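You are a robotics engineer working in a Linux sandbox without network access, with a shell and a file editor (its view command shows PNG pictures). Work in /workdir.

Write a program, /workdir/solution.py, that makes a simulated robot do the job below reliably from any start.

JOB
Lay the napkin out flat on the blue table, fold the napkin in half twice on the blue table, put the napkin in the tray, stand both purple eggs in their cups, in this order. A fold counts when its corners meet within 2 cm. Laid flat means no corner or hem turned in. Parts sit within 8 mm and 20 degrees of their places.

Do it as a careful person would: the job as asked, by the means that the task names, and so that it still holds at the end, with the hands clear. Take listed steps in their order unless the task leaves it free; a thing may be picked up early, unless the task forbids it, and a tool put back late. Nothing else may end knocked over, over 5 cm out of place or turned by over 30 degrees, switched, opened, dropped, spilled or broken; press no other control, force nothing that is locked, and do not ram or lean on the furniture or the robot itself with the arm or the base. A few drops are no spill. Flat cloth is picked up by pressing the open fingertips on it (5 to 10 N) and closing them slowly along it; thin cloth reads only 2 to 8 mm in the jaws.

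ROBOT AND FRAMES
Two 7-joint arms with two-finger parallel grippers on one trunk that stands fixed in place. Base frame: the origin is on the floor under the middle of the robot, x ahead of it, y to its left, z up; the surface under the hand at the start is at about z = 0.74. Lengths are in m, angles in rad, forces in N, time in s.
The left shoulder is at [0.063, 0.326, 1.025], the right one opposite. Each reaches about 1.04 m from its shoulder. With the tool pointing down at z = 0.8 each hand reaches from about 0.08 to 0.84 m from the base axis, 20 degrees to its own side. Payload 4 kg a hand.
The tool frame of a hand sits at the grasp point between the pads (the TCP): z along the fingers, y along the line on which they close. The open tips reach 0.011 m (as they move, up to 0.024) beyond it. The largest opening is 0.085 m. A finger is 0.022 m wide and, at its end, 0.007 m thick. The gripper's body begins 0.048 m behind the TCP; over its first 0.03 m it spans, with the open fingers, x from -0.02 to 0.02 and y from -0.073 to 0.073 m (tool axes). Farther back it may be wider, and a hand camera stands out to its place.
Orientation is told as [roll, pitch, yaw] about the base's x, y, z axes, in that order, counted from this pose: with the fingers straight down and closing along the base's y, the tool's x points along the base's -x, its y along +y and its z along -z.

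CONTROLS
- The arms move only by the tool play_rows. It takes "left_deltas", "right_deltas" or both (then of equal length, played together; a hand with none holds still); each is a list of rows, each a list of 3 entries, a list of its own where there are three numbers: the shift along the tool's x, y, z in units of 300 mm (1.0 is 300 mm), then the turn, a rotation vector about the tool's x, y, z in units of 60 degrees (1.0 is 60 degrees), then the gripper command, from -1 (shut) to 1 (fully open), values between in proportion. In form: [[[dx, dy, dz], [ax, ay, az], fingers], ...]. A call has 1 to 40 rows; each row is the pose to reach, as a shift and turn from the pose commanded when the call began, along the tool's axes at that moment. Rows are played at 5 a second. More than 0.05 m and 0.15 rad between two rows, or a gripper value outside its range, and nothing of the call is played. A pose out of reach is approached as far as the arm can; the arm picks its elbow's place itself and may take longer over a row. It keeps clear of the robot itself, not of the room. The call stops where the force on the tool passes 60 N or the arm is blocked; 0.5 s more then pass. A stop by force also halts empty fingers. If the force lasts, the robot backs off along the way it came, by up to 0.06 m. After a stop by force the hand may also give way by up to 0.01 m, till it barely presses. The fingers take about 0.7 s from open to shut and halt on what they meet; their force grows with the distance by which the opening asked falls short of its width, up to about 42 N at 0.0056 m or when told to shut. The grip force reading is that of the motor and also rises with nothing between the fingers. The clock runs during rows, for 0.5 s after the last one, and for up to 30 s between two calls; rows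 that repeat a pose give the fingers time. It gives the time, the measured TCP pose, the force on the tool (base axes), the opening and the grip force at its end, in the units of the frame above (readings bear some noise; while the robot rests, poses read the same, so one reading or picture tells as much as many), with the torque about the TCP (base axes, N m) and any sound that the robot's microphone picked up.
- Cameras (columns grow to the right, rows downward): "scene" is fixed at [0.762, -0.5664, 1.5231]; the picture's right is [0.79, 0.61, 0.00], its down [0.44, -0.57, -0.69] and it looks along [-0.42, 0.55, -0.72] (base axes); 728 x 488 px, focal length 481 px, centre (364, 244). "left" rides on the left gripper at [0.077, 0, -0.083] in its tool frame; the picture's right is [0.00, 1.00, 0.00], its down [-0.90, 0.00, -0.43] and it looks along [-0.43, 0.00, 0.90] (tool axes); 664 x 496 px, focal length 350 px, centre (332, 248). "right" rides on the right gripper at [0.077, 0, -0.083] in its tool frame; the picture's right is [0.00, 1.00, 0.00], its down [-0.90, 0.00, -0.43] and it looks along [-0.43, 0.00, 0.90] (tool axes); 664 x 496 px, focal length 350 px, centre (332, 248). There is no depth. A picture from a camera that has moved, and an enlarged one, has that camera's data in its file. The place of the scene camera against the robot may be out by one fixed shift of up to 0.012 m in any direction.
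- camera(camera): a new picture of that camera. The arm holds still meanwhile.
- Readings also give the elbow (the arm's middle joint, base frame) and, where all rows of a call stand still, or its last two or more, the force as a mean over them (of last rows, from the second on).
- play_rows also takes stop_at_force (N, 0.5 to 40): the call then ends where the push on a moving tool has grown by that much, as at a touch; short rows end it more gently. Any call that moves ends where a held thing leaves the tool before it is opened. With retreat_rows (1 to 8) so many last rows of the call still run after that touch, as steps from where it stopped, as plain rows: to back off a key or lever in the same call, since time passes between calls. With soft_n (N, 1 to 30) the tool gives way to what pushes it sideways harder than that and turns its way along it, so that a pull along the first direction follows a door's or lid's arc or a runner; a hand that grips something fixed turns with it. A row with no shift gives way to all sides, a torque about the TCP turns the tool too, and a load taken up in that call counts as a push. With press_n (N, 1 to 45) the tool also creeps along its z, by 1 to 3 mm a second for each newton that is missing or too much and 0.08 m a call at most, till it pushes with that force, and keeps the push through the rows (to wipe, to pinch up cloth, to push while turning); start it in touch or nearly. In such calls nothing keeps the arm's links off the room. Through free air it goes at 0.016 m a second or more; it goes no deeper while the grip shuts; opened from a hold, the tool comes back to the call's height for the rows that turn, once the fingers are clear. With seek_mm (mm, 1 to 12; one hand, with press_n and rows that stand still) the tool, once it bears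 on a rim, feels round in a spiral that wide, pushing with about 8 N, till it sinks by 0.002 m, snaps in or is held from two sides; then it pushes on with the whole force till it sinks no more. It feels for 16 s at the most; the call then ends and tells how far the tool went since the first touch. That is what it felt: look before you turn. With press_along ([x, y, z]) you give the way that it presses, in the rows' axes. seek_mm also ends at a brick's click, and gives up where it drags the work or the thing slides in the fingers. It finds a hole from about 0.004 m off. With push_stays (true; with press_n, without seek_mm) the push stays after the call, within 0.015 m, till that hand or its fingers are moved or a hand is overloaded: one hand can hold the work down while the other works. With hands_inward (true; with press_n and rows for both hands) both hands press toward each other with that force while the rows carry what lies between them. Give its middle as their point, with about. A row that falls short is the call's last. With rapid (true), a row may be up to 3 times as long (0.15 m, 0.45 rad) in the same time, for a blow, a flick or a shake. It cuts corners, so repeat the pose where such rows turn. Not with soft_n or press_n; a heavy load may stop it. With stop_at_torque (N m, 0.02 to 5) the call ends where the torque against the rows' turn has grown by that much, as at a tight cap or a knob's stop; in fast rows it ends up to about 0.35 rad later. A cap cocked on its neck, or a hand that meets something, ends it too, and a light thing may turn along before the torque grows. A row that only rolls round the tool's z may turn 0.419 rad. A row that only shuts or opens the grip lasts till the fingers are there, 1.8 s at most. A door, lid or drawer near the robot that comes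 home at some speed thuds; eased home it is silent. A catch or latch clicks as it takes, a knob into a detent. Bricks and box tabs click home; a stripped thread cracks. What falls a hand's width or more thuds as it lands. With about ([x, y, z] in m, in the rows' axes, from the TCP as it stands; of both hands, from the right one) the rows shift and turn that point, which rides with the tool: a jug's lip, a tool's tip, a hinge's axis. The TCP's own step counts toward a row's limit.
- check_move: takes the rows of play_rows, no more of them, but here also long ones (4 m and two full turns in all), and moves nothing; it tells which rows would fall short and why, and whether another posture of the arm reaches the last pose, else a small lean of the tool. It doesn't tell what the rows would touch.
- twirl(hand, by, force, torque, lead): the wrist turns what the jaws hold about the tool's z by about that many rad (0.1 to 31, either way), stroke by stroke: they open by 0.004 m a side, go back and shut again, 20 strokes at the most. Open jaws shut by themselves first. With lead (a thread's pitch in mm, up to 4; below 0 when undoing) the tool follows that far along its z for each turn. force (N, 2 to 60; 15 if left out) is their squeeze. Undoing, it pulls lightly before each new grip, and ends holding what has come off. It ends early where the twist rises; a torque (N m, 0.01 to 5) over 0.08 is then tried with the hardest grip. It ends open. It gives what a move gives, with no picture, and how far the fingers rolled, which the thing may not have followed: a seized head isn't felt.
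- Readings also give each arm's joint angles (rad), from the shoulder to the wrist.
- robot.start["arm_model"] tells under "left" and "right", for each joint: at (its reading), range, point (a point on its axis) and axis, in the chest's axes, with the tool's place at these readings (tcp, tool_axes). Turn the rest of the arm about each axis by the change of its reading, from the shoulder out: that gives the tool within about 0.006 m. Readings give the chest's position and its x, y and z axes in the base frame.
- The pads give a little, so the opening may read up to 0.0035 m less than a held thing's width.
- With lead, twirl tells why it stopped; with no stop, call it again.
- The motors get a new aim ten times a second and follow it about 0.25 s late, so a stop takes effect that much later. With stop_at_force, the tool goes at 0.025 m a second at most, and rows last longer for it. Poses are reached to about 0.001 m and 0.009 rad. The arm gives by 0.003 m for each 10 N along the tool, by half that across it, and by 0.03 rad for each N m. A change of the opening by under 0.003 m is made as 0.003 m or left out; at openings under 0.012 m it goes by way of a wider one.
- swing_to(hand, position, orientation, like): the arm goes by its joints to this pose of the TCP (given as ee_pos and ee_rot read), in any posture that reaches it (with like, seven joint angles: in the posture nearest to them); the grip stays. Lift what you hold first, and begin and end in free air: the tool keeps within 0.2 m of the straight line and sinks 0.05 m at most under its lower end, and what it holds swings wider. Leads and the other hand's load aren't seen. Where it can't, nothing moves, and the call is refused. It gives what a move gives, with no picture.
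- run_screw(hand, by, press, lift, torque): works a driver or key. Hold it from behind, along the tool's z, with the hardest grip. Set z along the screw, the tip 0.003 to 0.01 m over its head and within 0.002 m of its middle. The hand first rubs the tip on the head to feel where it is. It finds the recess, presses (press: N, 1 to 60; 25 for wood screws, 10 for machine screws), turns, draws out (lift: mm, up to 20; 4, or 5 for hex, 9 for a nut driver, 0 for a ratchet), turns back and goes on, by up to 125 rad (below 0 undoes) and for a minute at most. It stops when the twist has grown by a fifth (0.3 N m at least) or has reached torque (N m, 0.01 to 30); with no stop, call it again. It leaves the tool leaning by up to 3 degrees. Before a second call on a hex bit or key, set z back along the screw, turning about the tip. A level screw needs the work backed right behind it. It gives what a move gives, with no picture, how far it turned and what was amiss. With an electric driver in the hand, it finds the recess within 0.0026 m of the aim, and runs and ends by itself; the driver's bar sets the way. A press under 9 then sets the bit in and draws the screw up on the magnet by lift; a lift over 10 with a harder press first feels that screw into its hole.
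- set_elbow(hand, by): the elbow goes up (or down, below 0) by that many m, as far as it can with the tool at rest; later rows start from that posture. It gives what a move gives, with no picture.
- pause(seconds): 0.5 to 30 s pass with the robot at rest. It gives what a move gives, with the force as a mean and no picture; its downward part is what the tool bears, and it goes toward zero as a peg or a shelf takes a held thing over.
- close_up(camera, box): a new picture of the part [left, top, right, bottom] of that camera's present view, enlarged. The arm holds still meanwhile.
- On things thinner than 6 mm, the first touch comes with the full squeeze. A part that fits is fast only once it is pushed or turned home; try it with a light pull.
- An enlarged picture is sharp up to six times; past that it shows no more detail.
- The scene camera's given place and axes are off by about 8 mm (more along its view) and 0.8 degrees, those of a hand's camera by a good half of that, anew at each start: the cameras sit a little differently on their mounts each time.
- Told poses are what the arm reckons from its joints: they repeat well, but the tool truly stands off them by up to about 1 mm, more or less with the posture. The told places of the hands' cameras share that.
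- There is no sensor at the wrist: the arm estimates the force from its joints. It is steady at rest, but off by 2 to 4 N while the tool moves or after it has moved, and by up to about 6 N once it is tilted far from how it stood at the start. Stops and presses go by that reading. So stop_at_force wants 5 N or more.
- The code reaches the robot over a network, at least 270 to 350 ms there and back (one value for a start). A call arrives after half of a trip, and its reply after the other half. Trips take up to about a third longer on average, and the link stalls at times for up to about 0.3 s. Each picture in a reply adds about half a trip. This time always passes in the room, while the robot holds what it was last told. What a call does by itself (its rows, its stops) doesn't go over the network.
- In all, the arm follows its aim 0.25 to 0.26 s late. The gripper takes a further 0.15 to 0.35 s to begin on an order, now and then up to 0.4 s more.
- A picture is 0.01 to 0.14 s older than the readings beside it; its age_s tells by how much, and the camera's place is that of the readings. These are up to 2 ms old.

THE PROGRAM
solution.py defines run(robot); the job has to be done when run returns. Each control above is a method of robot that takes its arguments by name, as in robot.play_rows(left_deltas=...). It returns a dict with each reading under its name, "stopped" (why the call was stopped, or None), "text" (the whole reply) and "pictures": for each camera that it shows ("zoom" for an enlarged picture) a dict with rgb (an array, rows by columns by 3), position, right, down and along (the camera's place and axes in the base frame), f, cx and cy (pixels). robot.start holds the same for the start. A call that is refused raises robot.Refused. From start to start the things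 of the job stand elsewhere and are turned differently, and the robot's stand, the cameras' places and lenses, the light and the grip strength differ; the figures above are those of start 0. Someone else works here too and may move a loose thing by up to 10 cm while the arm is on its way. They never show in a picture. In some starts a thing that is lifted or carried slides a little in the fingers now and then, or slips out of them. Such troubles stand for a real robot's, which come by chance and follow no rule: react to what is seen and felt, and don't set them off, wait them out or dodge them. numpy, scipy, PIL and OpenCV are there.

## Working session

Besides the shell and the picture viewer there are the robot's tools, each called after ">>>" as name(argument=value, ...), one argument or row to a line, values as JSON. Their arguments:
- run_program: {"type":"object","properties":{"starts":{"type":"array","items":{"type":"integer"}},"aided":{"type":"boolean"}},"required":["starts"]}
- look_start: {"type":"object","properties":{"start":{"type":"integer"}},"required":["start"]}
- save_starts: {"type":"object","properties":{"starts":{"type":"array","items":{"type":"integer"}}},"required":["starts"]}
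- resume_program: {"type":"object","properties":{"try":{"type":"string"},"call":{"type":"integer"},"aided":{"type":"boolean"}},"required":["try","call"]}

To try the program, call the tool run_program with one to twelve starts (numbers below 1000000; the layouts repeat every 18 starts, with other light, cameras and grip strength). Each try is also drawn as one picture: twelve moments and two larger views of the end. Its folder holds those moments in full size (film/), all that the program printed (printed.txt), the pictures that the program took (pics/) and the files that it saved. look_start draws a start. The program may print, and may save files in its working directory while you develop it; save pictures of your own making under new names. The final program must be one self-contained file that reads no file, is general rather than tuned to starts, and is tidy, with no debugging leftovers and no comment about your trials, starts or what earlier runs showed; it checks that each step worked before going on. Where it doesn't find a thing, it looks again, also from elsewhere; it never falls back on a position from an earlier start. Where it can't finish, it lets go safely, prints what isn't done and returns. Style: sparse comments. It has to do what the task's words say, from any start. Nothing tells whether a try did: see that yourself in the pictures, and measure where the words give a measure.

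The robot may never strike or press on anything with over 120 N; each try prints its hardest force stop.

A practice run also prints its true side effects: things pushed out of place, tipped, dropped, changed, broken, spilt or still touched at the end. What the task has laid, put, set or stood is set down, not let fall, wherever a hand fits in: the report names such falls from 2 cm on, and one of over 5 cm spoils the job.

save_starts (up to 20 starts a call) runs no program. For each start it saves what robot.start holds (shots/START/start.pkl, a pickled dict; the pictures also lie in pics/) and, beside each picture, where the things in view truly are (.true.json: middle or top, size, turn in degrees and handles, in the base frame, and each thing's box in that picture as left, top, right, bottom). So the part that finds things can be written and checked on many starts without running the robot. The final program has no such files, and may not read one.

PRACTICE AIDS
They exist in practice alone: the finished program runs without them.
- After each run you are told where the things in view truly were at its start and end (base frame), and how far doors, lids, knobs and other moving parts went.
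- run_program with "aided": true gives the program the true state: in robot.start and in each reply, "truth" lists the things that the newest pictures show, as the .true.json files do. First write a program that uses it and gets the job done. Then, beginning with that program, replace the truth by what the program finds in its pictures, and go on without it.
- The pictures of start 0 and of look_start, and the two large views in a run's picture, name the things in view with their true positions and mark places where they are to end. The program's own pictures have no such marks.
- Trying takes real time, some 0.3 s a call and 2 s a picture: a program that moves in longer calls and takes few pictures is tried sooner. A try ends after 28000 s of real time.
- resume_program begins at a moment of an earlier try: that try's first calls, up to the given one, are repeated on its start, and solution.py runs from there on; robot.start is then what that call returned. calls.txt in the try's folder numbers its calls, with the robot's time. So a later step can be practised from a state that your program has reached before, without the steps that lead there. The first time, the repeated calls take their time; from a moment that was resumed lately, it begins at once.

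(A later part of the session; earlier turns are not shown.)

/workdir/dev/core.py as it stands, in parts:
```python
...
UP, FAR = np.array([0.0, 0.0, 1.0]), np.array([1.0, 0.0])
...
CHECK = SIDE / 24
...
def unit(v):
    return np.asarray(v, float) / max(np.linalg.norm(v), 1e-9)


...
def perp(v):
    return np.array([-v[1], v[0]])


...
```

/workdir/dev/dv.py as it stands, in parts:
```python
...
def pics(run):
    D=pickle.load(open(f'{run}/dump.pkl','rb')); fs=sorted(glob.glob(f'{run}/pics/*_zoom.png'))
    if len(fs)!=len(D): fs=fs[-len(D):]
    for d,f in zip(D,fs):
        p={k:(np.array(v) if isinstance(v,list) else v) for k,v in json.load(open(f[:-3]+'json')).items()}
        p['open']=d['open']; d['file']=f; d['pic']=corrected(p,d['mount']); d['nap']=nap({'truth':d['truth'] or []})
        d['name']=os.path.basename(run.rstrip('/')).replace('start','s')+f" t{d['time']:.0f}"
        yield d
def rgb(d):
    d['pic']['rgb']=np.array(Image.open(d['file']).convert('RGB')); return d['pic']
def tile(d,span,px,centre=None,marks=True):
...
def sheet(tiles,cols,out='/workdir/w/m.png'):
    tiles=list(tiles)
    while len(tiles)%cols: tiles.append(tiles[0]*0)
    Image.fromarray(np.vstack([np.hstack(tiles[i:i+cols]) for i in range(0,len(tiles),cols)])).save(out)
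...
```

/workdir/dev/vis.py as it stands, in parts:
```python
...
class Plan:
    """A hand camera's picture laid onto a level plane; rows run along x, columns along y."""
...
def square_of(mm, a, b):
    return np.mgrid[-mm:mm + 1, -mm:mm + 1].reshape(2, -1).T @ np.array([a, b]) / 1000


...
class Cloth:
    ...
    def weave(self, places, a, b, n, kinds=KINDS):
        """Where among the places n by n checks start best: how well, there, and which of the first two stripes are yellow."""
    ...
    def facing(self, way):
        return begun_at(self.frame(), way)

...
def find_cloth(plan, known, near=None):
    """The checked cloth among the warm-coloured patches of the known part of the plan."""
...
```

```bash
cd /workdir/dev; grep -n "^SLANT" job_v68.py; for r in ../runs/057_start{18,20,22,25,27,28,29} ../runs/069_start{30,34,36,39}; do echo "== $(basename $r)"; grep -E "@(start|lifted|carried|opened|swept|pressed)" $r/log.txt | head -6 | cut -c1-120; done; for r in ../runs/077_start*; do grep -A1 -E "corner right" $r/log.txt | grep pinch | sed 's/.*, //' | tr '\n' ' '; done
```

```text
15:SLANT = 1.0
== 057_start18
  @start [[-363,-5,1],[-6,-5,1],[-2,-2,2],[-357,-7,2]] 361 361 []
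  @lifted [[-291,-18,72],[-8,-4,1],[-3,-1,1],[-291,-18,89]] 301 288 [0.0072, 0.004]
  @carried [[-54,-4,9],[-4,-4,1],[1,-1,1],[-54,-6,21]] 59 56 [0.0072, 0.004]
  @opened [[-9,2,18],[-4,-4,1],[1,-1,1],[-1,1,6]] 20 10 []
  @swept [[-10,4,10],[-9,-4,1],[-3,-1,1],[-5,2,4]] 12 8 []
  @pressed [[-10,4,10],[-9,-4,1],[-3,-1,1],[-5,2,4]] 12 8 []
== 057_start20
  @start [[-357,-4,1],[-3,-4,1],[-2,1,3],[-352,-3,2]] 355 355 []
  @lifted [[-289,-22,72],[-4,-4,1],[-2,1,3],[-293,-21,85]] 303 292 [0.0036, 0.005]
  @carried [[-53,-7,6],[-1,-4,1],[2,1,2],[-57,-7,17]] 62 60 [0.0036, 0.005]
  @opened [[-8,1,18],[-1,-4,1],[2,1,2],[0,3,11]] 19 10 []
  @swept [[-8,2,9],[-5,-4,1],[-3,0,2],[-4,4,6]] 10 8 []
  @pressed [[-8,2,9],[-5,-4,1],[-3,0,2],[-4,4,6]] 10 8 []
== 057_start22
  @start [[-358,-3,1],[-5,-5,1],[-1,-3,7],[-358,-3,6]] 357 357 []
  @lifted [[-277,-7,73],[-4,-6,1],[-1,-3,7],[-284,-10,87]] 294 283 [0.0039, 0.0045]
  @carried [[-47,-1,10],[-1,-7,1],[3,-6,10],[-51,-3,21]] 55 54 [0.0039, 0.0045]
  @opened [[-16,-6,22],[0,-7,1],[5,-6,5],[0,-6,15]] 26 20 []
  @swept [[-9,-5,17],[-2,-7,1],[2,-5,2],[1,-6,10]] 19 12 []
  @pressed [[-8,-5,15],[-2,-7,1],[2,-5,2],[1,-5,8]] 17 10 []
== 057_start25
  @start [[-355,-4,1],[0,-3,1],[-2,1,4],[-353,-4,2]] 355 355 []
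  @lifted [[-281,-14,69],[-1,-2,1],[-3,1,5],[-281,-11,80]] 291 281 [0.0036, 0.0032]
  @carried [[-51,-1,8],[1,-2,1],[0,-1,3],[-52,-1,16]] 54 52 [0.0036, 0.0032]
  @opened [[-7,-2,19],[2,-2,1],[1,0,2],[-6,-4,21]] 21 9 []
  @swept [[-9,1,15],[-4,-2,1],[-5,1,1],[-6,-2,17]] 16 6 []
  @pressed [[-8,1,12],[-4,-2,1],[-5,1,1],[-5,-1,14]] 13 5 []
== 057_start27
  @start [[-362,-4,1],[-7,-6,1],[-4,-1,5],[-358,-4,2]] 357 357 []
  @lifted [[-292,-22,64],[-7,-6,1],[-4,-1,5],[-293,-18,72]] 297 289 [0.0056, 0.0033]
  @carried [[-57,-5,5],[-4,-7,1],[-1,-2,7],[-59,-4,13]] 58 57 [0.0056, 0.0036]
  @opened [[-9,-8,15],[-4,-7,1],[0,-2,3],[-3,-8,12]] 16 10 []
  @swept [[-9,-8,8],[-8,-8,1],[-3,-4,2],[-4,-8,6]] 10 8 []
  @pressed [[-8,-9,7],[-7,-9,1],[-3,-4,2],[-4,-8,6]] 9 7 []
== 057_start28
  @start [[-359,-4,1],[-2,-9,1],[0,-2,1],[-355,-3,4]] 359 359 []
  @lifted [[-288,-20,70],[-3,-9,1],[-1,-1,1],[-291,-19,81]] 301 291 [0.0065, 0.0053]
  @carried [[-54,-7,5],[0,-8,1],[4,-1,1],[-56,-7,20]] 63 60 [0.0065, 0.0053]
  @opened [[-9,1,18],[0,-8,1],[4,-1,1],[-1,3,10]] 22 13 []
  @swept [[-9,3,12],[-3,-7,1],[-1,1,1],[-3,4,4]] 16 12 []
  @pressed [[-9,3,10],[-3,-7,1],[-1,-1,1],[-3,4,3]] 15 12 []
== 057_start29
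  @start [[-361,-6,1],[-6,-2,1],[0,-1,3],[-354,-7,14]] 361 361 []
  @lifted [[-299,-36,71],[-7,-3,1],[-2,-1,3],[-280,-23,101]] 306 298 [0.0038, 0.0046]
  @carried [[-62,-10,10],[-5,-3,1],[1,-2,4],[-30,-23,35]] 64 64 [0.0046, 0.0046]
  @opened [[-8,-13,20],[-5,-3,1],[1,-2,2],[-3,-14,3]] 23 14 []
  @swept [[-4,-11,14],[-2,-4,1],[3,-5,1],[1,-10,2]] 16 9 []
  @pressed [[-3,-10,11],[-2,-5,1],[3,-5,1],[2,-9,3]] 13 9 []
== 069_start30
  @lifted [-266,4,77] [-259,-3,76] B [0,0,0] [0,0,0] [0.0021, 0.0021]
  @carried [-39,4,7] [-34,-3,7] B [2,2,1] [5,1,0] [0.0021, 0.0021]
  @opened [-45,1,10] [-48,-2,6] B [2,2,0] [7,1,0] []
  @swept [1,5,7] [-3,-3,13] B [-3,1,0] [44,-1,0] []
  @pressed [3,3,5] [-3,-3,13] B [-3,1,0] [44,-1,0] [0.0, 0.0]
  @lifted [-258,-18,100] [-294,-21,69] B [0,0,0] [0,0,0] [0.0036]
== 069_start34
  @lifted [-257,-6,78] [-258,-13,75] B [0,0,0] [0,0,0] [0.0019, 0.0076]
  @carried [-37,0,10] [-30,-14,5] B [3,0,0] [-1,0,0] [0.0019, 0.0076]
  @opened [-32,0,14] [-54,-7,3] B [4,0,0] [-1,0,0] []
  @swept [7,3,1] [-12,-12,15] B [28,3,0] [4,3,0] []
  @pressed [7,3,1] [-7,-8,9] B [28,3,0] [4,3,0] [0.0, 0.0]
  @lifted [-304,-41,62] [-307,-54,45] B [2,0,0] [2,0,0] [0.0034]
== 069_start36
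  @lifted [-256,-1,75] [-266,-4,75] B [0,0,0] [-1,1,0] [0.0019, 0.0019]
  @carried [-30,5,7] [-38,-5,8] B [-1,0,0] [4,2,0] [0.0019, 0.0019]
  @opened [-13,2,15] [-17,-2,14] B [-1,0,0] [4,2,0] []
  @swept [0,3,10] [-6,-2,11] B [-4,-2,0] [-1,3,0] []
  @pressed [1,3,10] [-6,-2,10] B [-4,-2,0] [0,3,0] [0.0, 0.0]
  @lifted [-256,-30,100] [-290,-23,70] B [0,0,0] [0,0,0] [0.0053]
== 069_start39
  @lifted [-256,0,73] [-260,-5,77] B [0,0,0] [0,0,0] [0.0016, 0.0016]
  @carried [-47,3,21] [-34,-6,16] B [1,0,1] [1,1,0] [0.0016, 0.0016]
  @opened [-43,3,7] [-46,-4,7] B [1,0,1] [1,1,0] []
  @swept [-3,4,4] [-12,-6,15] B [5,2,0] [0,2,0] []
  @pressed [-3,4,4] [-5,-3,10] B [5,2,0] [0,2,0] [0.0, 0.0]
  @lifted [-285,-20,95] [-301,-39,66] B [0,0,0] [0,0,0] [0.0051]
0.0025)] 0.0019)] 0.0029)] 0.0049)] 0.0019)] 0.0063)] 0.0033)] 0.0048)] 0.0032)] 0.0037)] 0.0039)] 0.0032)] 0.0019)] 0.0033)] 
```

```bash
cd /workdir/dev; cat > t32.py <<'E'
from dv import *
T=[]
for r in sys.argv[1:]:
    ds=[d for d in pics(r)]
    i=[k for k,d in enumerate(ds) if d['tag']=='lifted']
    if not i: continue
    i=i[0]; f0=[d for d in ds[:i] if d['tag']=='folded'][0]; aft=[d for d in ds[i:] if d['tag']=='folded'][:2]
    c=np.array(f0['nap']['centre'][:2])
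    row=[tile(f0,0.42,400,c)[75:325]]
    for d in ds[i:i+2]:
        row.append(cv2.resize(np.array(Image.open(d['file']).convert('RGB')),(333,250),interpolation=cv2.INTER_AREA))
    for d in aft: row.append(tile(d,0.26,250,np.array(d['nap']['centre'][:2])))
    cv2.putText(row[0],f0['name'],(2,11),0,0.4,(255,255,255),1)
    T.append(np.hstack(row))
sheet(T,1)
E
python t32.py ../runs/077_start{30,34,36,37,38,39}
```

```text
(no output)
```

View /workdir/w/m.png

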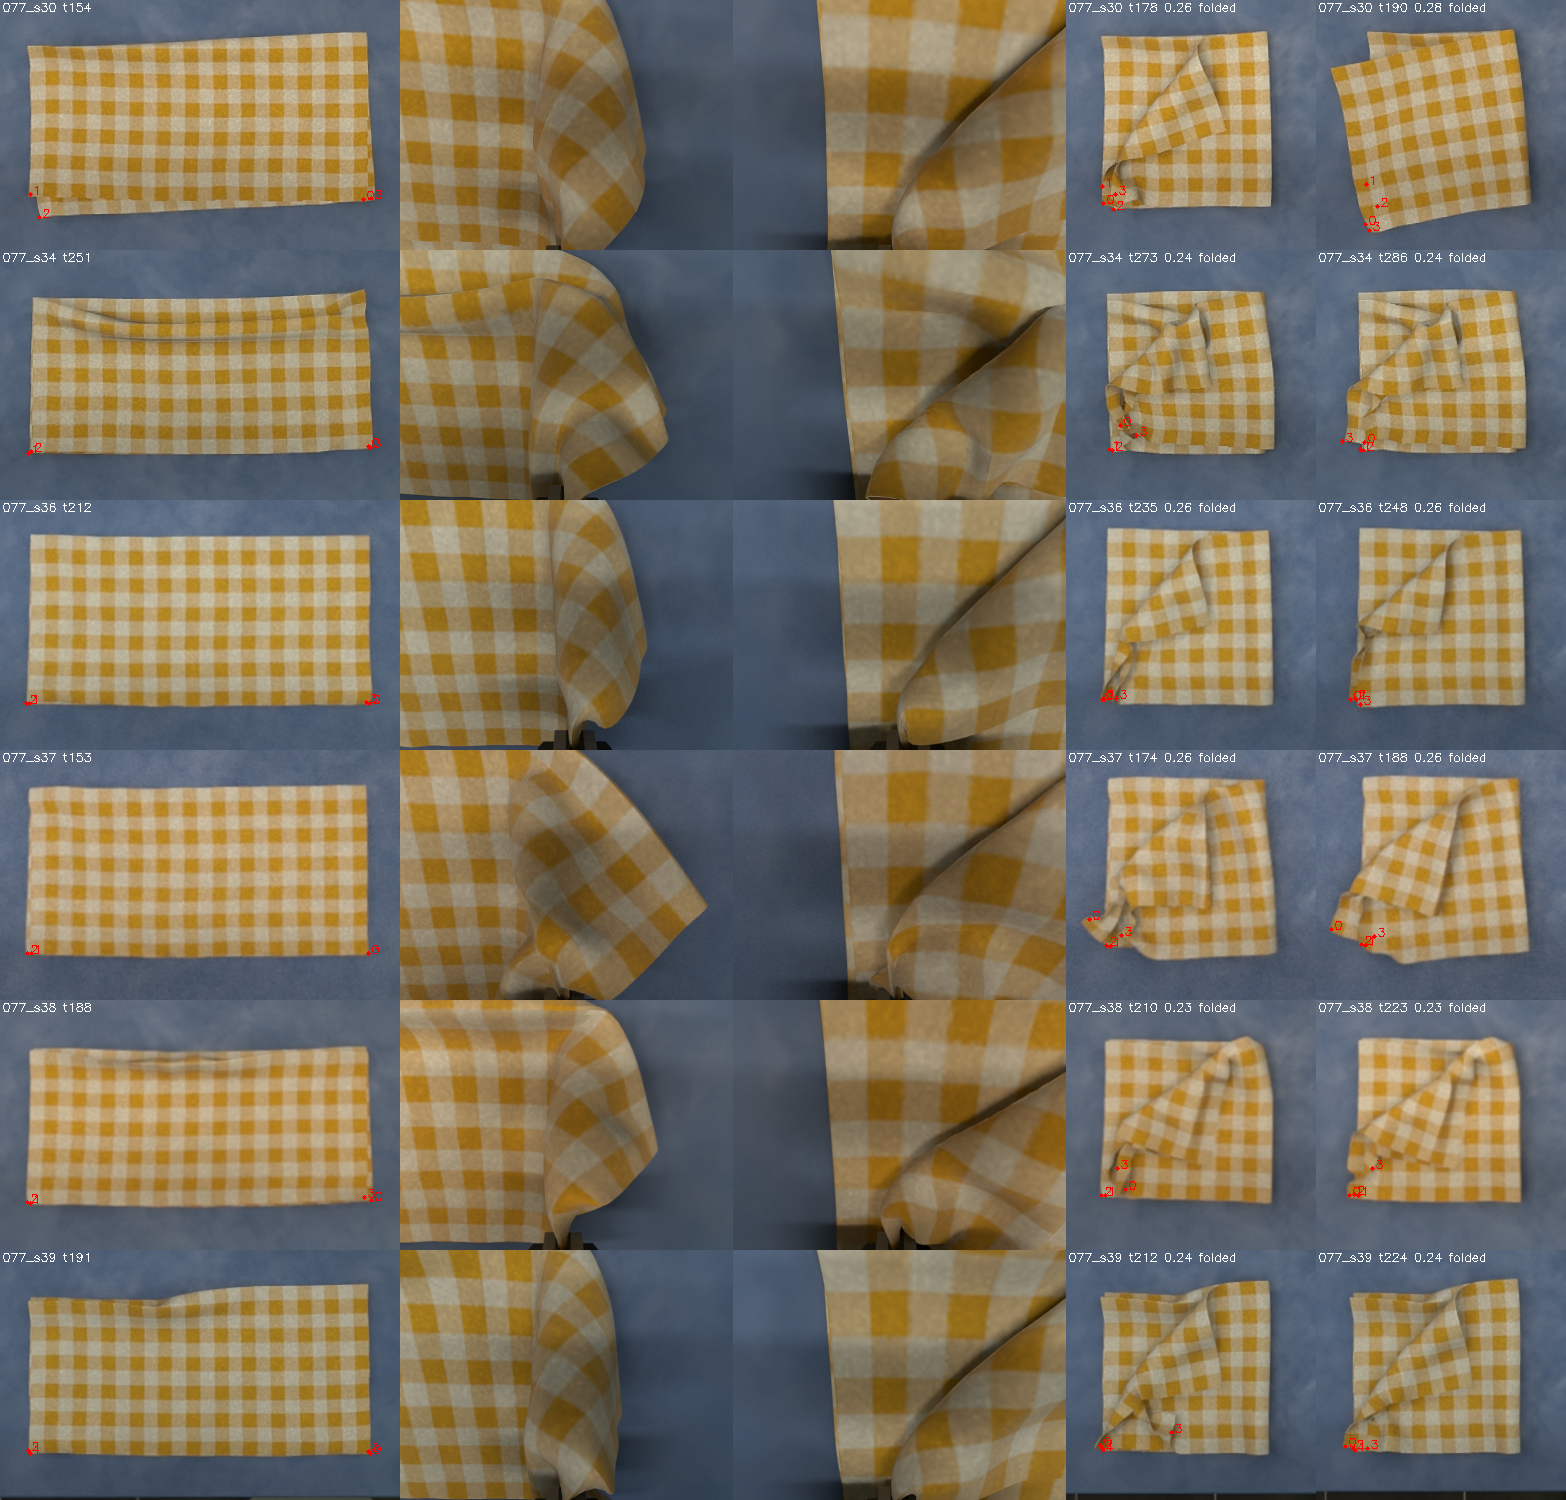

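```bash
cd /workdir/dev; cat > t33.py <<'E'
from dv import *
import multiprocessing as mp
def one(r):
    out=[]
    try: ds=list(pics(r))
    except Exception as e: return out
    for k,d in enumerate(ds):
        if d['tag']!='pressed' or not d['nap']: continue
        nx=next((e for e in ds[k+1:k+5] if e['tag']=='folded'),None)
        if nx is None or ds[k+1]['tag']=='pressed' or not nx['nap'] or nx['time']-d['time']>45: continue
        if d['nap']['lies_open']<0.95 or not 0.44<nx['nap']['lies_open']<0.56: continue
        c=np.array(d['nap']['own_corners']); m=c[:,:2].mean(0)
        pl=Plan(rgb(d),m-0.26,m+0.26,0.741); cl=find_cloth(pl,pl.seen&(abs(pl.grid-m).max(2)<0.215))
        if cl is None: continue
        f=cl.facing(FAR); idx=[int(np.linalg.norm(c[:,:2]-p,axis=1).argmin()) for p in f]
        e=np.array(nx['nap']['own_corners']); mid=np.array(nx['nap']['centre'][:2])
        hem=unit(e[idx[1],:2]+e[idx[2],:2]-e[idx[0],:2]-e[idx[3],:2]); o=perp(hem)*np.sign(perp(hem)@(e[:,:2].mean(0)-mid))
        row=[]
        for h,a,b,s in (('L',1,2,-1),('R',0,3,1)):
            al=unit(f[a]-f[b]); inw=perp(al)*s; p=(f[a]+f[b])/2
            q=p+CHECK*inw-2*CHECK*al
            mt,pp,_=cl.weave(q+square_of(7,al,inw),al,inw,4)
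            err=(q-pp)@al*1000+1.5
            row.append(f"{h} err {err:5.1f} out {(e[idx[a],:2]-e[idx[b],:2])@o*1000:4.0f}")
        out.append(d['name']+'  '+'   '.join(row))
        break
    return out
if __name__=='__main__':
    with mp.Pool(8) as p:
        for o in p.map(one,sys.argv[1:]):
            for l in o: print(l)
E
timeout 200 python t33.py ../runs/0{67,68,77}_start*; sed -n '/def gather/,/def fold_twice/p' job_v75.py
```

```text
067_s32 t373  L err   1.5 out   18   R err   1.5 out    7
067_s36 t135  L err   0.5 out    0   R err  -0.5 out    4
067_s37 t158  L err   2.5 out    4   R err   0.5 out    4
067_s40 t685  L err   2.5 out    5   R err   2.5 out  -76
068_s30 t110  L err  -4.5 out   15   R err   0.5 out    4
068_s31 t176  L err   3.5 out   32   R err   2.5 out   10
068_s32 t146  L err   1.5 out    4   R err   1.5 out    5
068_s33 t148  L err   1.5 out   -7   R err  -0.5 out   -0
068_s34 t175  L err   3.5 out    4   R err   1.5 out   -2
068_s35 t184  L err   1.5 out    2   R err   1.5 out    1
068_s36 t112  L err   1.5 out    6   R err   0.5 out   -2
068_s37 t180  L err   4.5 out  -23   R err   4.5 out   -2
068_s38 t107  L err   3.5 out    2   R err   0.5 out    0
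068_s40 t185  L err   2.5 out    2   R err   0.5 out   -1
068_s41 t112  L err  -0.5 out   -1   R err   1.5 out   -3
077_s30 t111  L err   0.5 out   24   R err   2.5 out   -1
077_s33 t150  L err   3.5 out   -2   R err   1.5 out   15
077_s34 t213  L err   4.5 out    2   R err   1.5 out   -1
077_s36 t173  L err   1.5 out   -0   R err   0.5 out   -1
077_s38 t152  L err   1.5 out    1   R err   3.5 out    3
077_s40 t203  L err   1.5 out   -1   R err   2.5 out   11
    def gather(self, grips, hands):
        """Presses the fingers down and shuts those of the given hands by sweeping the outer finger in."""
        A = self.arms
        now = dict(A.at)
        A.play([{h: now[h].but(width=now[h].width * f).moved(v3(g.inward) * now[h].width / 2 * (1 - f)) if h in hands else now[h] for h, g in grips.items()}
                for f in [1] * 4 + list(np.linspace(1, 0.35, 6)) + [0] * 3], press_n=7)

    def turn_end(self, f, within):
        """Takes the right end of the doubled napkin over to its left end; the right hand raises it, so that the left gets both layers."""
        A = self.arms
        along, across = unit(f[2] - f[3]), unit(f[0] + f[1] - f[2] - f[3])
        ends = {"left": (f[3] + within * across, f[2] + within * across), "right": (f[0] - 0.016 * across, f[1] - 0.016 * across)}

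        def at(h, back, t, z, width=0.0):
            start, goal = ends[h]
            tip = v3(start + along * (0.038 - width / 2) + (goal - start - VAR["short"] * along) * t, TABLE + z)
            return grounded(pose(tip, fit_yaw(h, start, angle(across) + PI, 0, 2 * PI), width, across * (VAR["apart"] * (h == "right") - back)))

        def strain(back):
            near, far = dist(at("left", back, 1, 0).wrist, SHOULDER["left"]), dist(at("right", back, 0, 0).wrist, SHOULDER["right"])
            return max(0.25 - near, far - REACH, 0) + 0.01 * abs(back - 0.16)

        def over(t, z, hands=HANDS):
            return {h: in_reach(h, at(h, back, t, z), along) or reachable(h, at(h, back, t, z).but(lean=np.zeros(2))) for h in hands}

        back = min(np.arange(0, 0.45, 0.02), key=strain)
        grips = {h: Grip(p.but(lean=p.lean - 0.05 * along), along, 0) for h in HANDS for p in [at(h, back, 0, 0.001, 0.043)]}
        log("  back", back, strain(back), room({h: g.pose for h, g in grips.items()}), over(1, 0.01)["right"].lean)  #D
        A.travel({h: g.pose.back(0.04) for h, g in grips.items()}, ({h: g.pose.back(0.005) for h, g in grips.items()}, 0.03), height=0.78)
        self.gather(grips, ["right"])
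        A.go(({"right": A.at["right"].moved(v3(-0.004 * across, VAR["raise"]))}, 0.01))
        pair("raised", A, True)  #D
        self.gather({"left": grips["left"]}, ["left"])
        log("  pinch2", [A.width(h) for h in HANDS])  #D
        hands = HANDS
        if VAR["early"]:
            hands = ["left"]
            self.let_go(["right"], 0.04)
            A.travel({"right": self.rest("right")})
        self.carry((over(0.08, 0.04, hands), 0.025), (over(0.2, 0.08, hands), 0.025), (over(0.2, 0.08, hands), 1, 2))
        pair("lifted", A, True)  #D
        arc = [(over(t, z, hands), 0.025) for t, z in ((0.3, 0.095), (0.5, 0.11), (0.75, 0.085), (0.9, 0.045))]
        arrived = self.carry(*arc, (over(1, 0.01, hands), 0.015))
        pair("carried", A, True)  #D
        self.let_go(hands, OPEN)
        return arrived

    def fold_twice(self, cloth):
```

```bash
cd /workdir/dev && wc -l *.py | tail -80 && cat core.py
```

```text
   110 job2_old.py
   177 job2_v53.py
   172 job2_v57.py
   185 job2_v68.py
   186 job2_v70.py
   292 job_021.py
   395 job_045.py
   414 job_047.py
   408 job_052.py
   251 job_old.py
   458 job_v53.py
   473 job_v57.py
   523 job_v68.py
   539 job_v70.py
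   546 job_v72.py
   590 job_v75.py
   561 job_v76.py
    10 m1.py
    10 m10.py
    24 m2.py
     6 m3.py
    15 m4.py
    19 m5.py
    19 m6.py
    16 m7.py
     8 m8.py
     6 m9.py
    29 mk.py
    19 mkcal.py
    14 mkres.py
    32 mock.py
    14 mont.py
    10 pl.py
    14 pts.py
     2 stack.py
     9 strip_pics.py
    21 t1.py
    21 t10.py
    22 t11.py
    15 t12.py
    14 t13.py
    22 t14.py
    13 t15.py
     8 t16.py
    10 t17.py
    16 t18.py
     8 t19.py
    13 t2.py
    16 t20.py
    13 t21.py
    11 t22.py
    14 t23.py
    11 t24.py
    33 t25.py
    13 t26.py
     9 t27.py
    10 t28.py
    19 t3.py
    11 t30.py
    11 t31.py
    15 t32.py
    31 t33.py
    15 t4.py
    11 t5.py
    14 t6.py
    25 t7.py
    21 t8.py
    16 t9.py
     8 tail.py
     1 times.py
    26 tops.py
    13 undef.py
    14 util.py
   318 vis.py
    96 vis0.py
   247 vis_052.py
   306 vis_v68.py
   309 vis_v70.py
    17 x.py
 11785 total
import itertools
import math
from collections import namedtuple

import cv2
import numpy as np
from scipy import ndimage, optimize
from scipy.spatial.transform import Rotation as Rot

PI = math.pi
HANDS = ("left", "right")
TABLE = 0.74
TIP = 0.024
OPEN = 0.085
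SHOULDER = {"left": np.array([0.06, 0.33, 1.025]), "right": np.array([0.06, -0.33, 1.025])}
WRIST = 0.335
NEAR, REACH = 0.33, 0.705
UPPER_ARM, FOREARM = 0.42, 0.314
YAWS = {"left": (0.3, 5.4), "right": (0.9, 6.0)}
POSTURE = {"left": [0.0, 0.45, -0.5, 1.45, 0.2, 1.35, -0.4], "right": [-0.1, 0.45, -0.5, 1.45, 0.2, 1.35, -0.4]}
FLIP = np.diag([-1.0, 1.0, -1.0])
UP, FAR = np.array([0.0, 0.0, 1.0]), np.array([1.0, 0.0])
EYE = np.array([0.077, 0.0, -0.083 - TIP])
GAZE = np.array([-0.18, 0.0, 0.984])
ZOOM, WHOLE = [125, 0, 539, 310], [0, 0, 664, 496]
FINGERS = [0.24, 0.27, 0.47, 0.95], [0.5, 0.09, 0.09, 0.4]
SIDE = 0.354
CHECK = SIDE / 24
TRAY = (0.33, 0.25)
TRAY_FLOOR, RIM = 0.745, 0.76
CUP_TOP, CUP_R, CUP_GAP = 0.775, 0.0225, 0.068
EGG_R, EGG_L, EGG_POINT = 0.0212, 0.0276, 0.0022
SEAT = 0.7905
WAYS = np.array([[math.cos(a), math.sin(a)] for a in np.arange(32) * PI / 16])


DUMP, TAG = [], [""]  #D
def log(*a):  #D
    with open("log.txt", "a") as f:  #D
        print(*[np.round(x, 4).tolist() if isinstance(x, (np.ndarray, float)) else x for x in a], file=f)  #D


def unit(v):
    return np.asarray(v, float) / max(np.linalg.norm(v), 1e-9)


def dist(a, b):
    return float(np.linalg.norm(np.asarray(a) - b))


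def v3(xy, z=0.0):
    return np.array([xy[0], xy[1], z], float)


def heading(a):
    return np.array([math.cos(a), math.sin(a)])


def angle(v):
    return math.atan2(v[1], v[0])


def perp(v):
    return np.array([-v[1], v[0]])


def cross(a, b):
    return a[..., 0] * b[..., 1] - a[..., 1] * b[..., 0]


def wrap(a, period=2 * PI):
    return (a + period / 2) % period - period / 2


class Pose(namedtuple("Pose", "tip yaw lean width")):
    """Place of the shut fingertips, unwrapped yaw, lean (toward the wrist, in rad) and opening."""

    @property
    def rot(self):
        return Rot.from_rotvec(v3(perp(self.lean))).as_matrix() @ Rot.from_rotvec(UP * self.yaw).as_matrix() @ FLIP

    @property
    def tcp(self):
        return self.tip - TIP * self.rot[:, 2]

    @property
    def wrist(self):
        return self.tip - WRIST * self.rot[:, 2]

    def but(self, **kw):
        return self._replace(**kw)

    def moved(self, d):
        return self._replace(tip=self.tip + d)

    def back(self, d):
        return self.moved(-d * self.rot[:, 2])


def pose(tip, yaw, width, lean=(0, 0)):
    return Pose(np.array(tip, float), float(yaw), np.array(lean, float), float(width))


def pose_of(tip, rot, width):
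    R = rot @ FLIP
    lean = unit(R[:2, 2]) * math.acos(min(R[2, 2], 1))
    return pose(tip, angle((Rot.from_rotvec(-v3(perp(lean))).as_matrix() @ R)[:, 0]), width, lean)


def fit_yaw(hand, tip, yaw, turn=0.0, period=PI):
    """Of the equal yaws, the one that leaves the wrist most room for the turn to come."""
    mid = angle(np.asarray(tip)[:2] - SHOULDER[hand][:2]) + sum(YAWS[hand]) / 2 - turn / 2
    return mid + wrap(yaw - mid, period)


def in_reach(hand, p, way=None):
    """The pose, leaned toward the shoulder (or along a given way) as far as the reach demands."""
    to = unit((SHOULDER[hand] - p.tip)[:2])
    way = to if way is None else way * np.sign(way @ to)
    for a in np.arange(0, 1.2, 0.01):
        q = p.but(lean=p.lean + a * way)
        if dist(q.wrist, SHOULDER[hand]) < REACH:
            return q
    return None


def reachable(hand, p):
    return in_reach(hand, p) or p


def grounded(p):
    """The pose shifted so that the low edge of the leaning fingertips meets the aim."""
    tilt = np.linalg.norm(p.lean)
    return p.moved(v3(-0.008 * unit(p.lean) * min(1, tilt / 0.15), 0.011 * math.sin(tilt)))


def aimed(hand, target, far, yaw=None, lean=(0, 0)):
    """A pose that has the target in the clear part of the hand's picture, that far from the camera."""
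    to, a = unit((SHOULDER[hand] - target)[:2]), 0
    for _ in range(50):
        p = pose(target, fit_yaw(hand, target, PI, 0, 2 * PI) if yaw is None else yaw, OPEN, lean + a * to)
        p = p.moved(-p.rot @ (EYE + far * GAZE))
        reach = dist(p.wrist, SHOULDER[hand])
        if NEAR < reach < REACH:
            break
        a += 0.02 * np.sign(reach - 0.5)
    return p


def between(a, b, step=0.045, rows=1):
    """Rows from the poses a to the poses b, each a dict by hand."""
    need = max(max((dist(a[h].tip, b[h].tip) + TIP * dist(a[h].lean, b[h].lean)) / step,
                   math.hypot(a[h].yaw - b[h].yaw, dist(a[h].lean, b[h].lean)) / 0.13) for h in b)
    n = max(rows, math.ceil(need))
    return [{h: Pose(*(u + (v - u) * k / n for u, v in zip(a[h], b[h]))) for h in b} for k in range(1, n + 1)]


class Arms:
    def __init__(self, robot):
        self.robot, self.reply = robot, robot.start
        if "left_ee_pos" not in self.reply:  #D
            self.reply = robot.pause(seconds=0.5)  #D
        self.at, self.mount = {}, {h: np.zeros(6) for h in HANDS}
        for h in HANDS:
            w = self.width(h)
            j7 = self.reply[h + "_joint angles"][6]
            self.at[h] = pose([0, 0, 0], PI - j7 if h == "left" else PI + j7, 0 if w < 0.012 else min(w, OPEN))
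            self.at[h] = self.measured(h)

    def width(self, hand):
        return self.reply[hand + "_gripper_width"]

    def force(self, hand):
        return np.array(self.reply.get(hand + "_mean force", self.reply[hand + "_wrist_force"]))

    def measured(self, hand):
        old, rot = self.at[hand], Rot.from_euler("xyz", self.reply[hand + "_ee_rot"]).as_matrix() @ FLIP
        p = pose_of(self.reply[hand + "_ee_pos"] + TIP * rot[:, 2], rot, old.width)
        return p.but(yaw=old.yaw + wrap(p.yaw - old.yaw))

    def deltas(self, rows):
        out = {}
        for h in rows[0]:
            R, p = self.at[h].rot, self.at[h].tcp
            out[h + "_deltas"] = [[(R.T @ (r[h].tcp - p) / 0.3).tolist(),
                                   (Rot.from_matrix(R.T @ r[h].rot).as_rotvec() / (PI / 3)).tolist(),
                                   float(np.clip(2 * r[h].width / OPEN - 1, -1, 1))] for r in rows]
        return out

    def play(self, rows, **kw):
        """Plays the rows; tells whether the hands arrived."""
        while rows:
            n = next((i for i, r in enumerate(rows[:40]) if any(abs(r[h].yaw - self.at[h].yaw) > 2.2 for h in r)), 40)
            part, rows = rows[:n], rows[n:]
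            self.reply = self.robot.play_rows(**self.deltas(part), **kw)
            for ln in self.reply["text"].split("\n"):  #D
                if not ln.startswith(("time", "left_", "right_", "chest", "left joints", "right joints", "stops so far")):  #D
                    log("   !", self.reply["time"], ln[:200])  #D
            short = bool(self.reply["stopped"]) or "out of reach" in self.reply["text"]
            for h, p in part[-1].items():
                self.at[h] = p
                real = self.measured(h)
                if short or "press_n" in kw or dist(real.tip, p.tip) > 0.008:
                    self.at[h] = real
            if self.reply["stopped"] or any(dist(self.at[h].tip, p.tip) > 0.015 for h, p in part[-1].items()) and short:
                return False
            if rows:
                rows = between(self.at, rows[0]) + rows[1:]
        return True

    def route(self, *legs):
        """Rows through the legs, each a dict of poses by hand, or that with a step and a least number of rows."""
        rows, now = [], self.at
        for leg in legs:
            goal, *pace = leg if isinstance(leg, tuple) else (leg,)
            rows += between(now, goal, *pace)
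            now = goal
        return rows

    def go(self, *legs, **kw):
        return self.play(self.route(*legs), **kw)

    def way_to(self, goals, height):
        """Legs up, across and down to the goals."""
        up = {h: reachable(h, self.at[h].but(tip=v3(self.at[h].tip, max(self.at[h].tip[2], height)))) for h in goals}
        over = {h: reachable(h, p.but(tip=v3(p.tip, max(p.tip[2], height)))) for h, p in goals.items()}
        return [leg for leg, end in ((up, self.at), (over, goals)) if any(dist(leg[h].tip, end[h].tip) > 1e-6 for h in goals)] + [goals]

    def travel(self, goals, *then, height=0.85):
        return self.go(*self.way_to(goals, height), *then)

    def can(self, *legs):
        rows = self.route(*legs)
        text = self.robot.check_move(**self.deltas(rows[::-math.ceil(len(rows) / 40)][::-1]))["text"]
        log("  can", text[:200])  #D
        return "every row is in reach" in text

    def shot(self, hand, box=ZOOM):
        self.seen = self.robot.close_up(camera=hand, box=box)
        pic = dict(self.seen["pictures"]["zoom"], open=self.width(hand) > 0.08)
        DUMP.append(dict(hand=hand, time=self.reply["time"], mount=self.mount[hand], truth=self.seen.get("truth"), open=pic["open"], tag=TAG[0]))  #D
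        return corrected(pic, self.mount[hand])

    def straighten(self, hand):
        """Brings an arm that has wandered into an odd posture back into the usual one."""
        joints = self.reply[hand + "_joint angles"]
        log("  joints", hand, joints, self.reply[hand + "_elbow"])  #D
        if joints[5] < 0 or not -0.5 < joints[1] < 1.1 or abs(joints[2]) > 1.8 or abs(joints[4]) > 1.5:
            p = self.at[hand]
            self.travel({hand: pose([0.45, p.tip[1], 1.02], fit_yaw(hand, [0.45, p.tip[1]], PI, 0, 2 * PI), OPEN)}, height=0.95)
            self.swing(hand, self.at[hand])

    def swing(self, hand, p):
        rpy = Rot.from_matrix(p.rot @ FLIP).as_euler("xyz")
        try:
            self.reply = self.robot.swing_to(hand=hand, position=p.tcp.tolist(), orientation=rpy.tolist(), like=POSTURE[hand])
        except self.robot.Refused as e:
            log("refused", hand, str(e))  #D
            return self.go({hand: p})
        self.at[hand] = p.but(width=self.at[hand].width)
        self.at[hand] = self.measured(hand)
        log("swing", hand, self.reply["time"], self.reply[hand + "_joint angles"], self.reply["stopped"])  #D


def nap(reply):  #D
    return next((t for t in reply.get("truth", []) if t["name"] == "napkin"), None)  #D
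```

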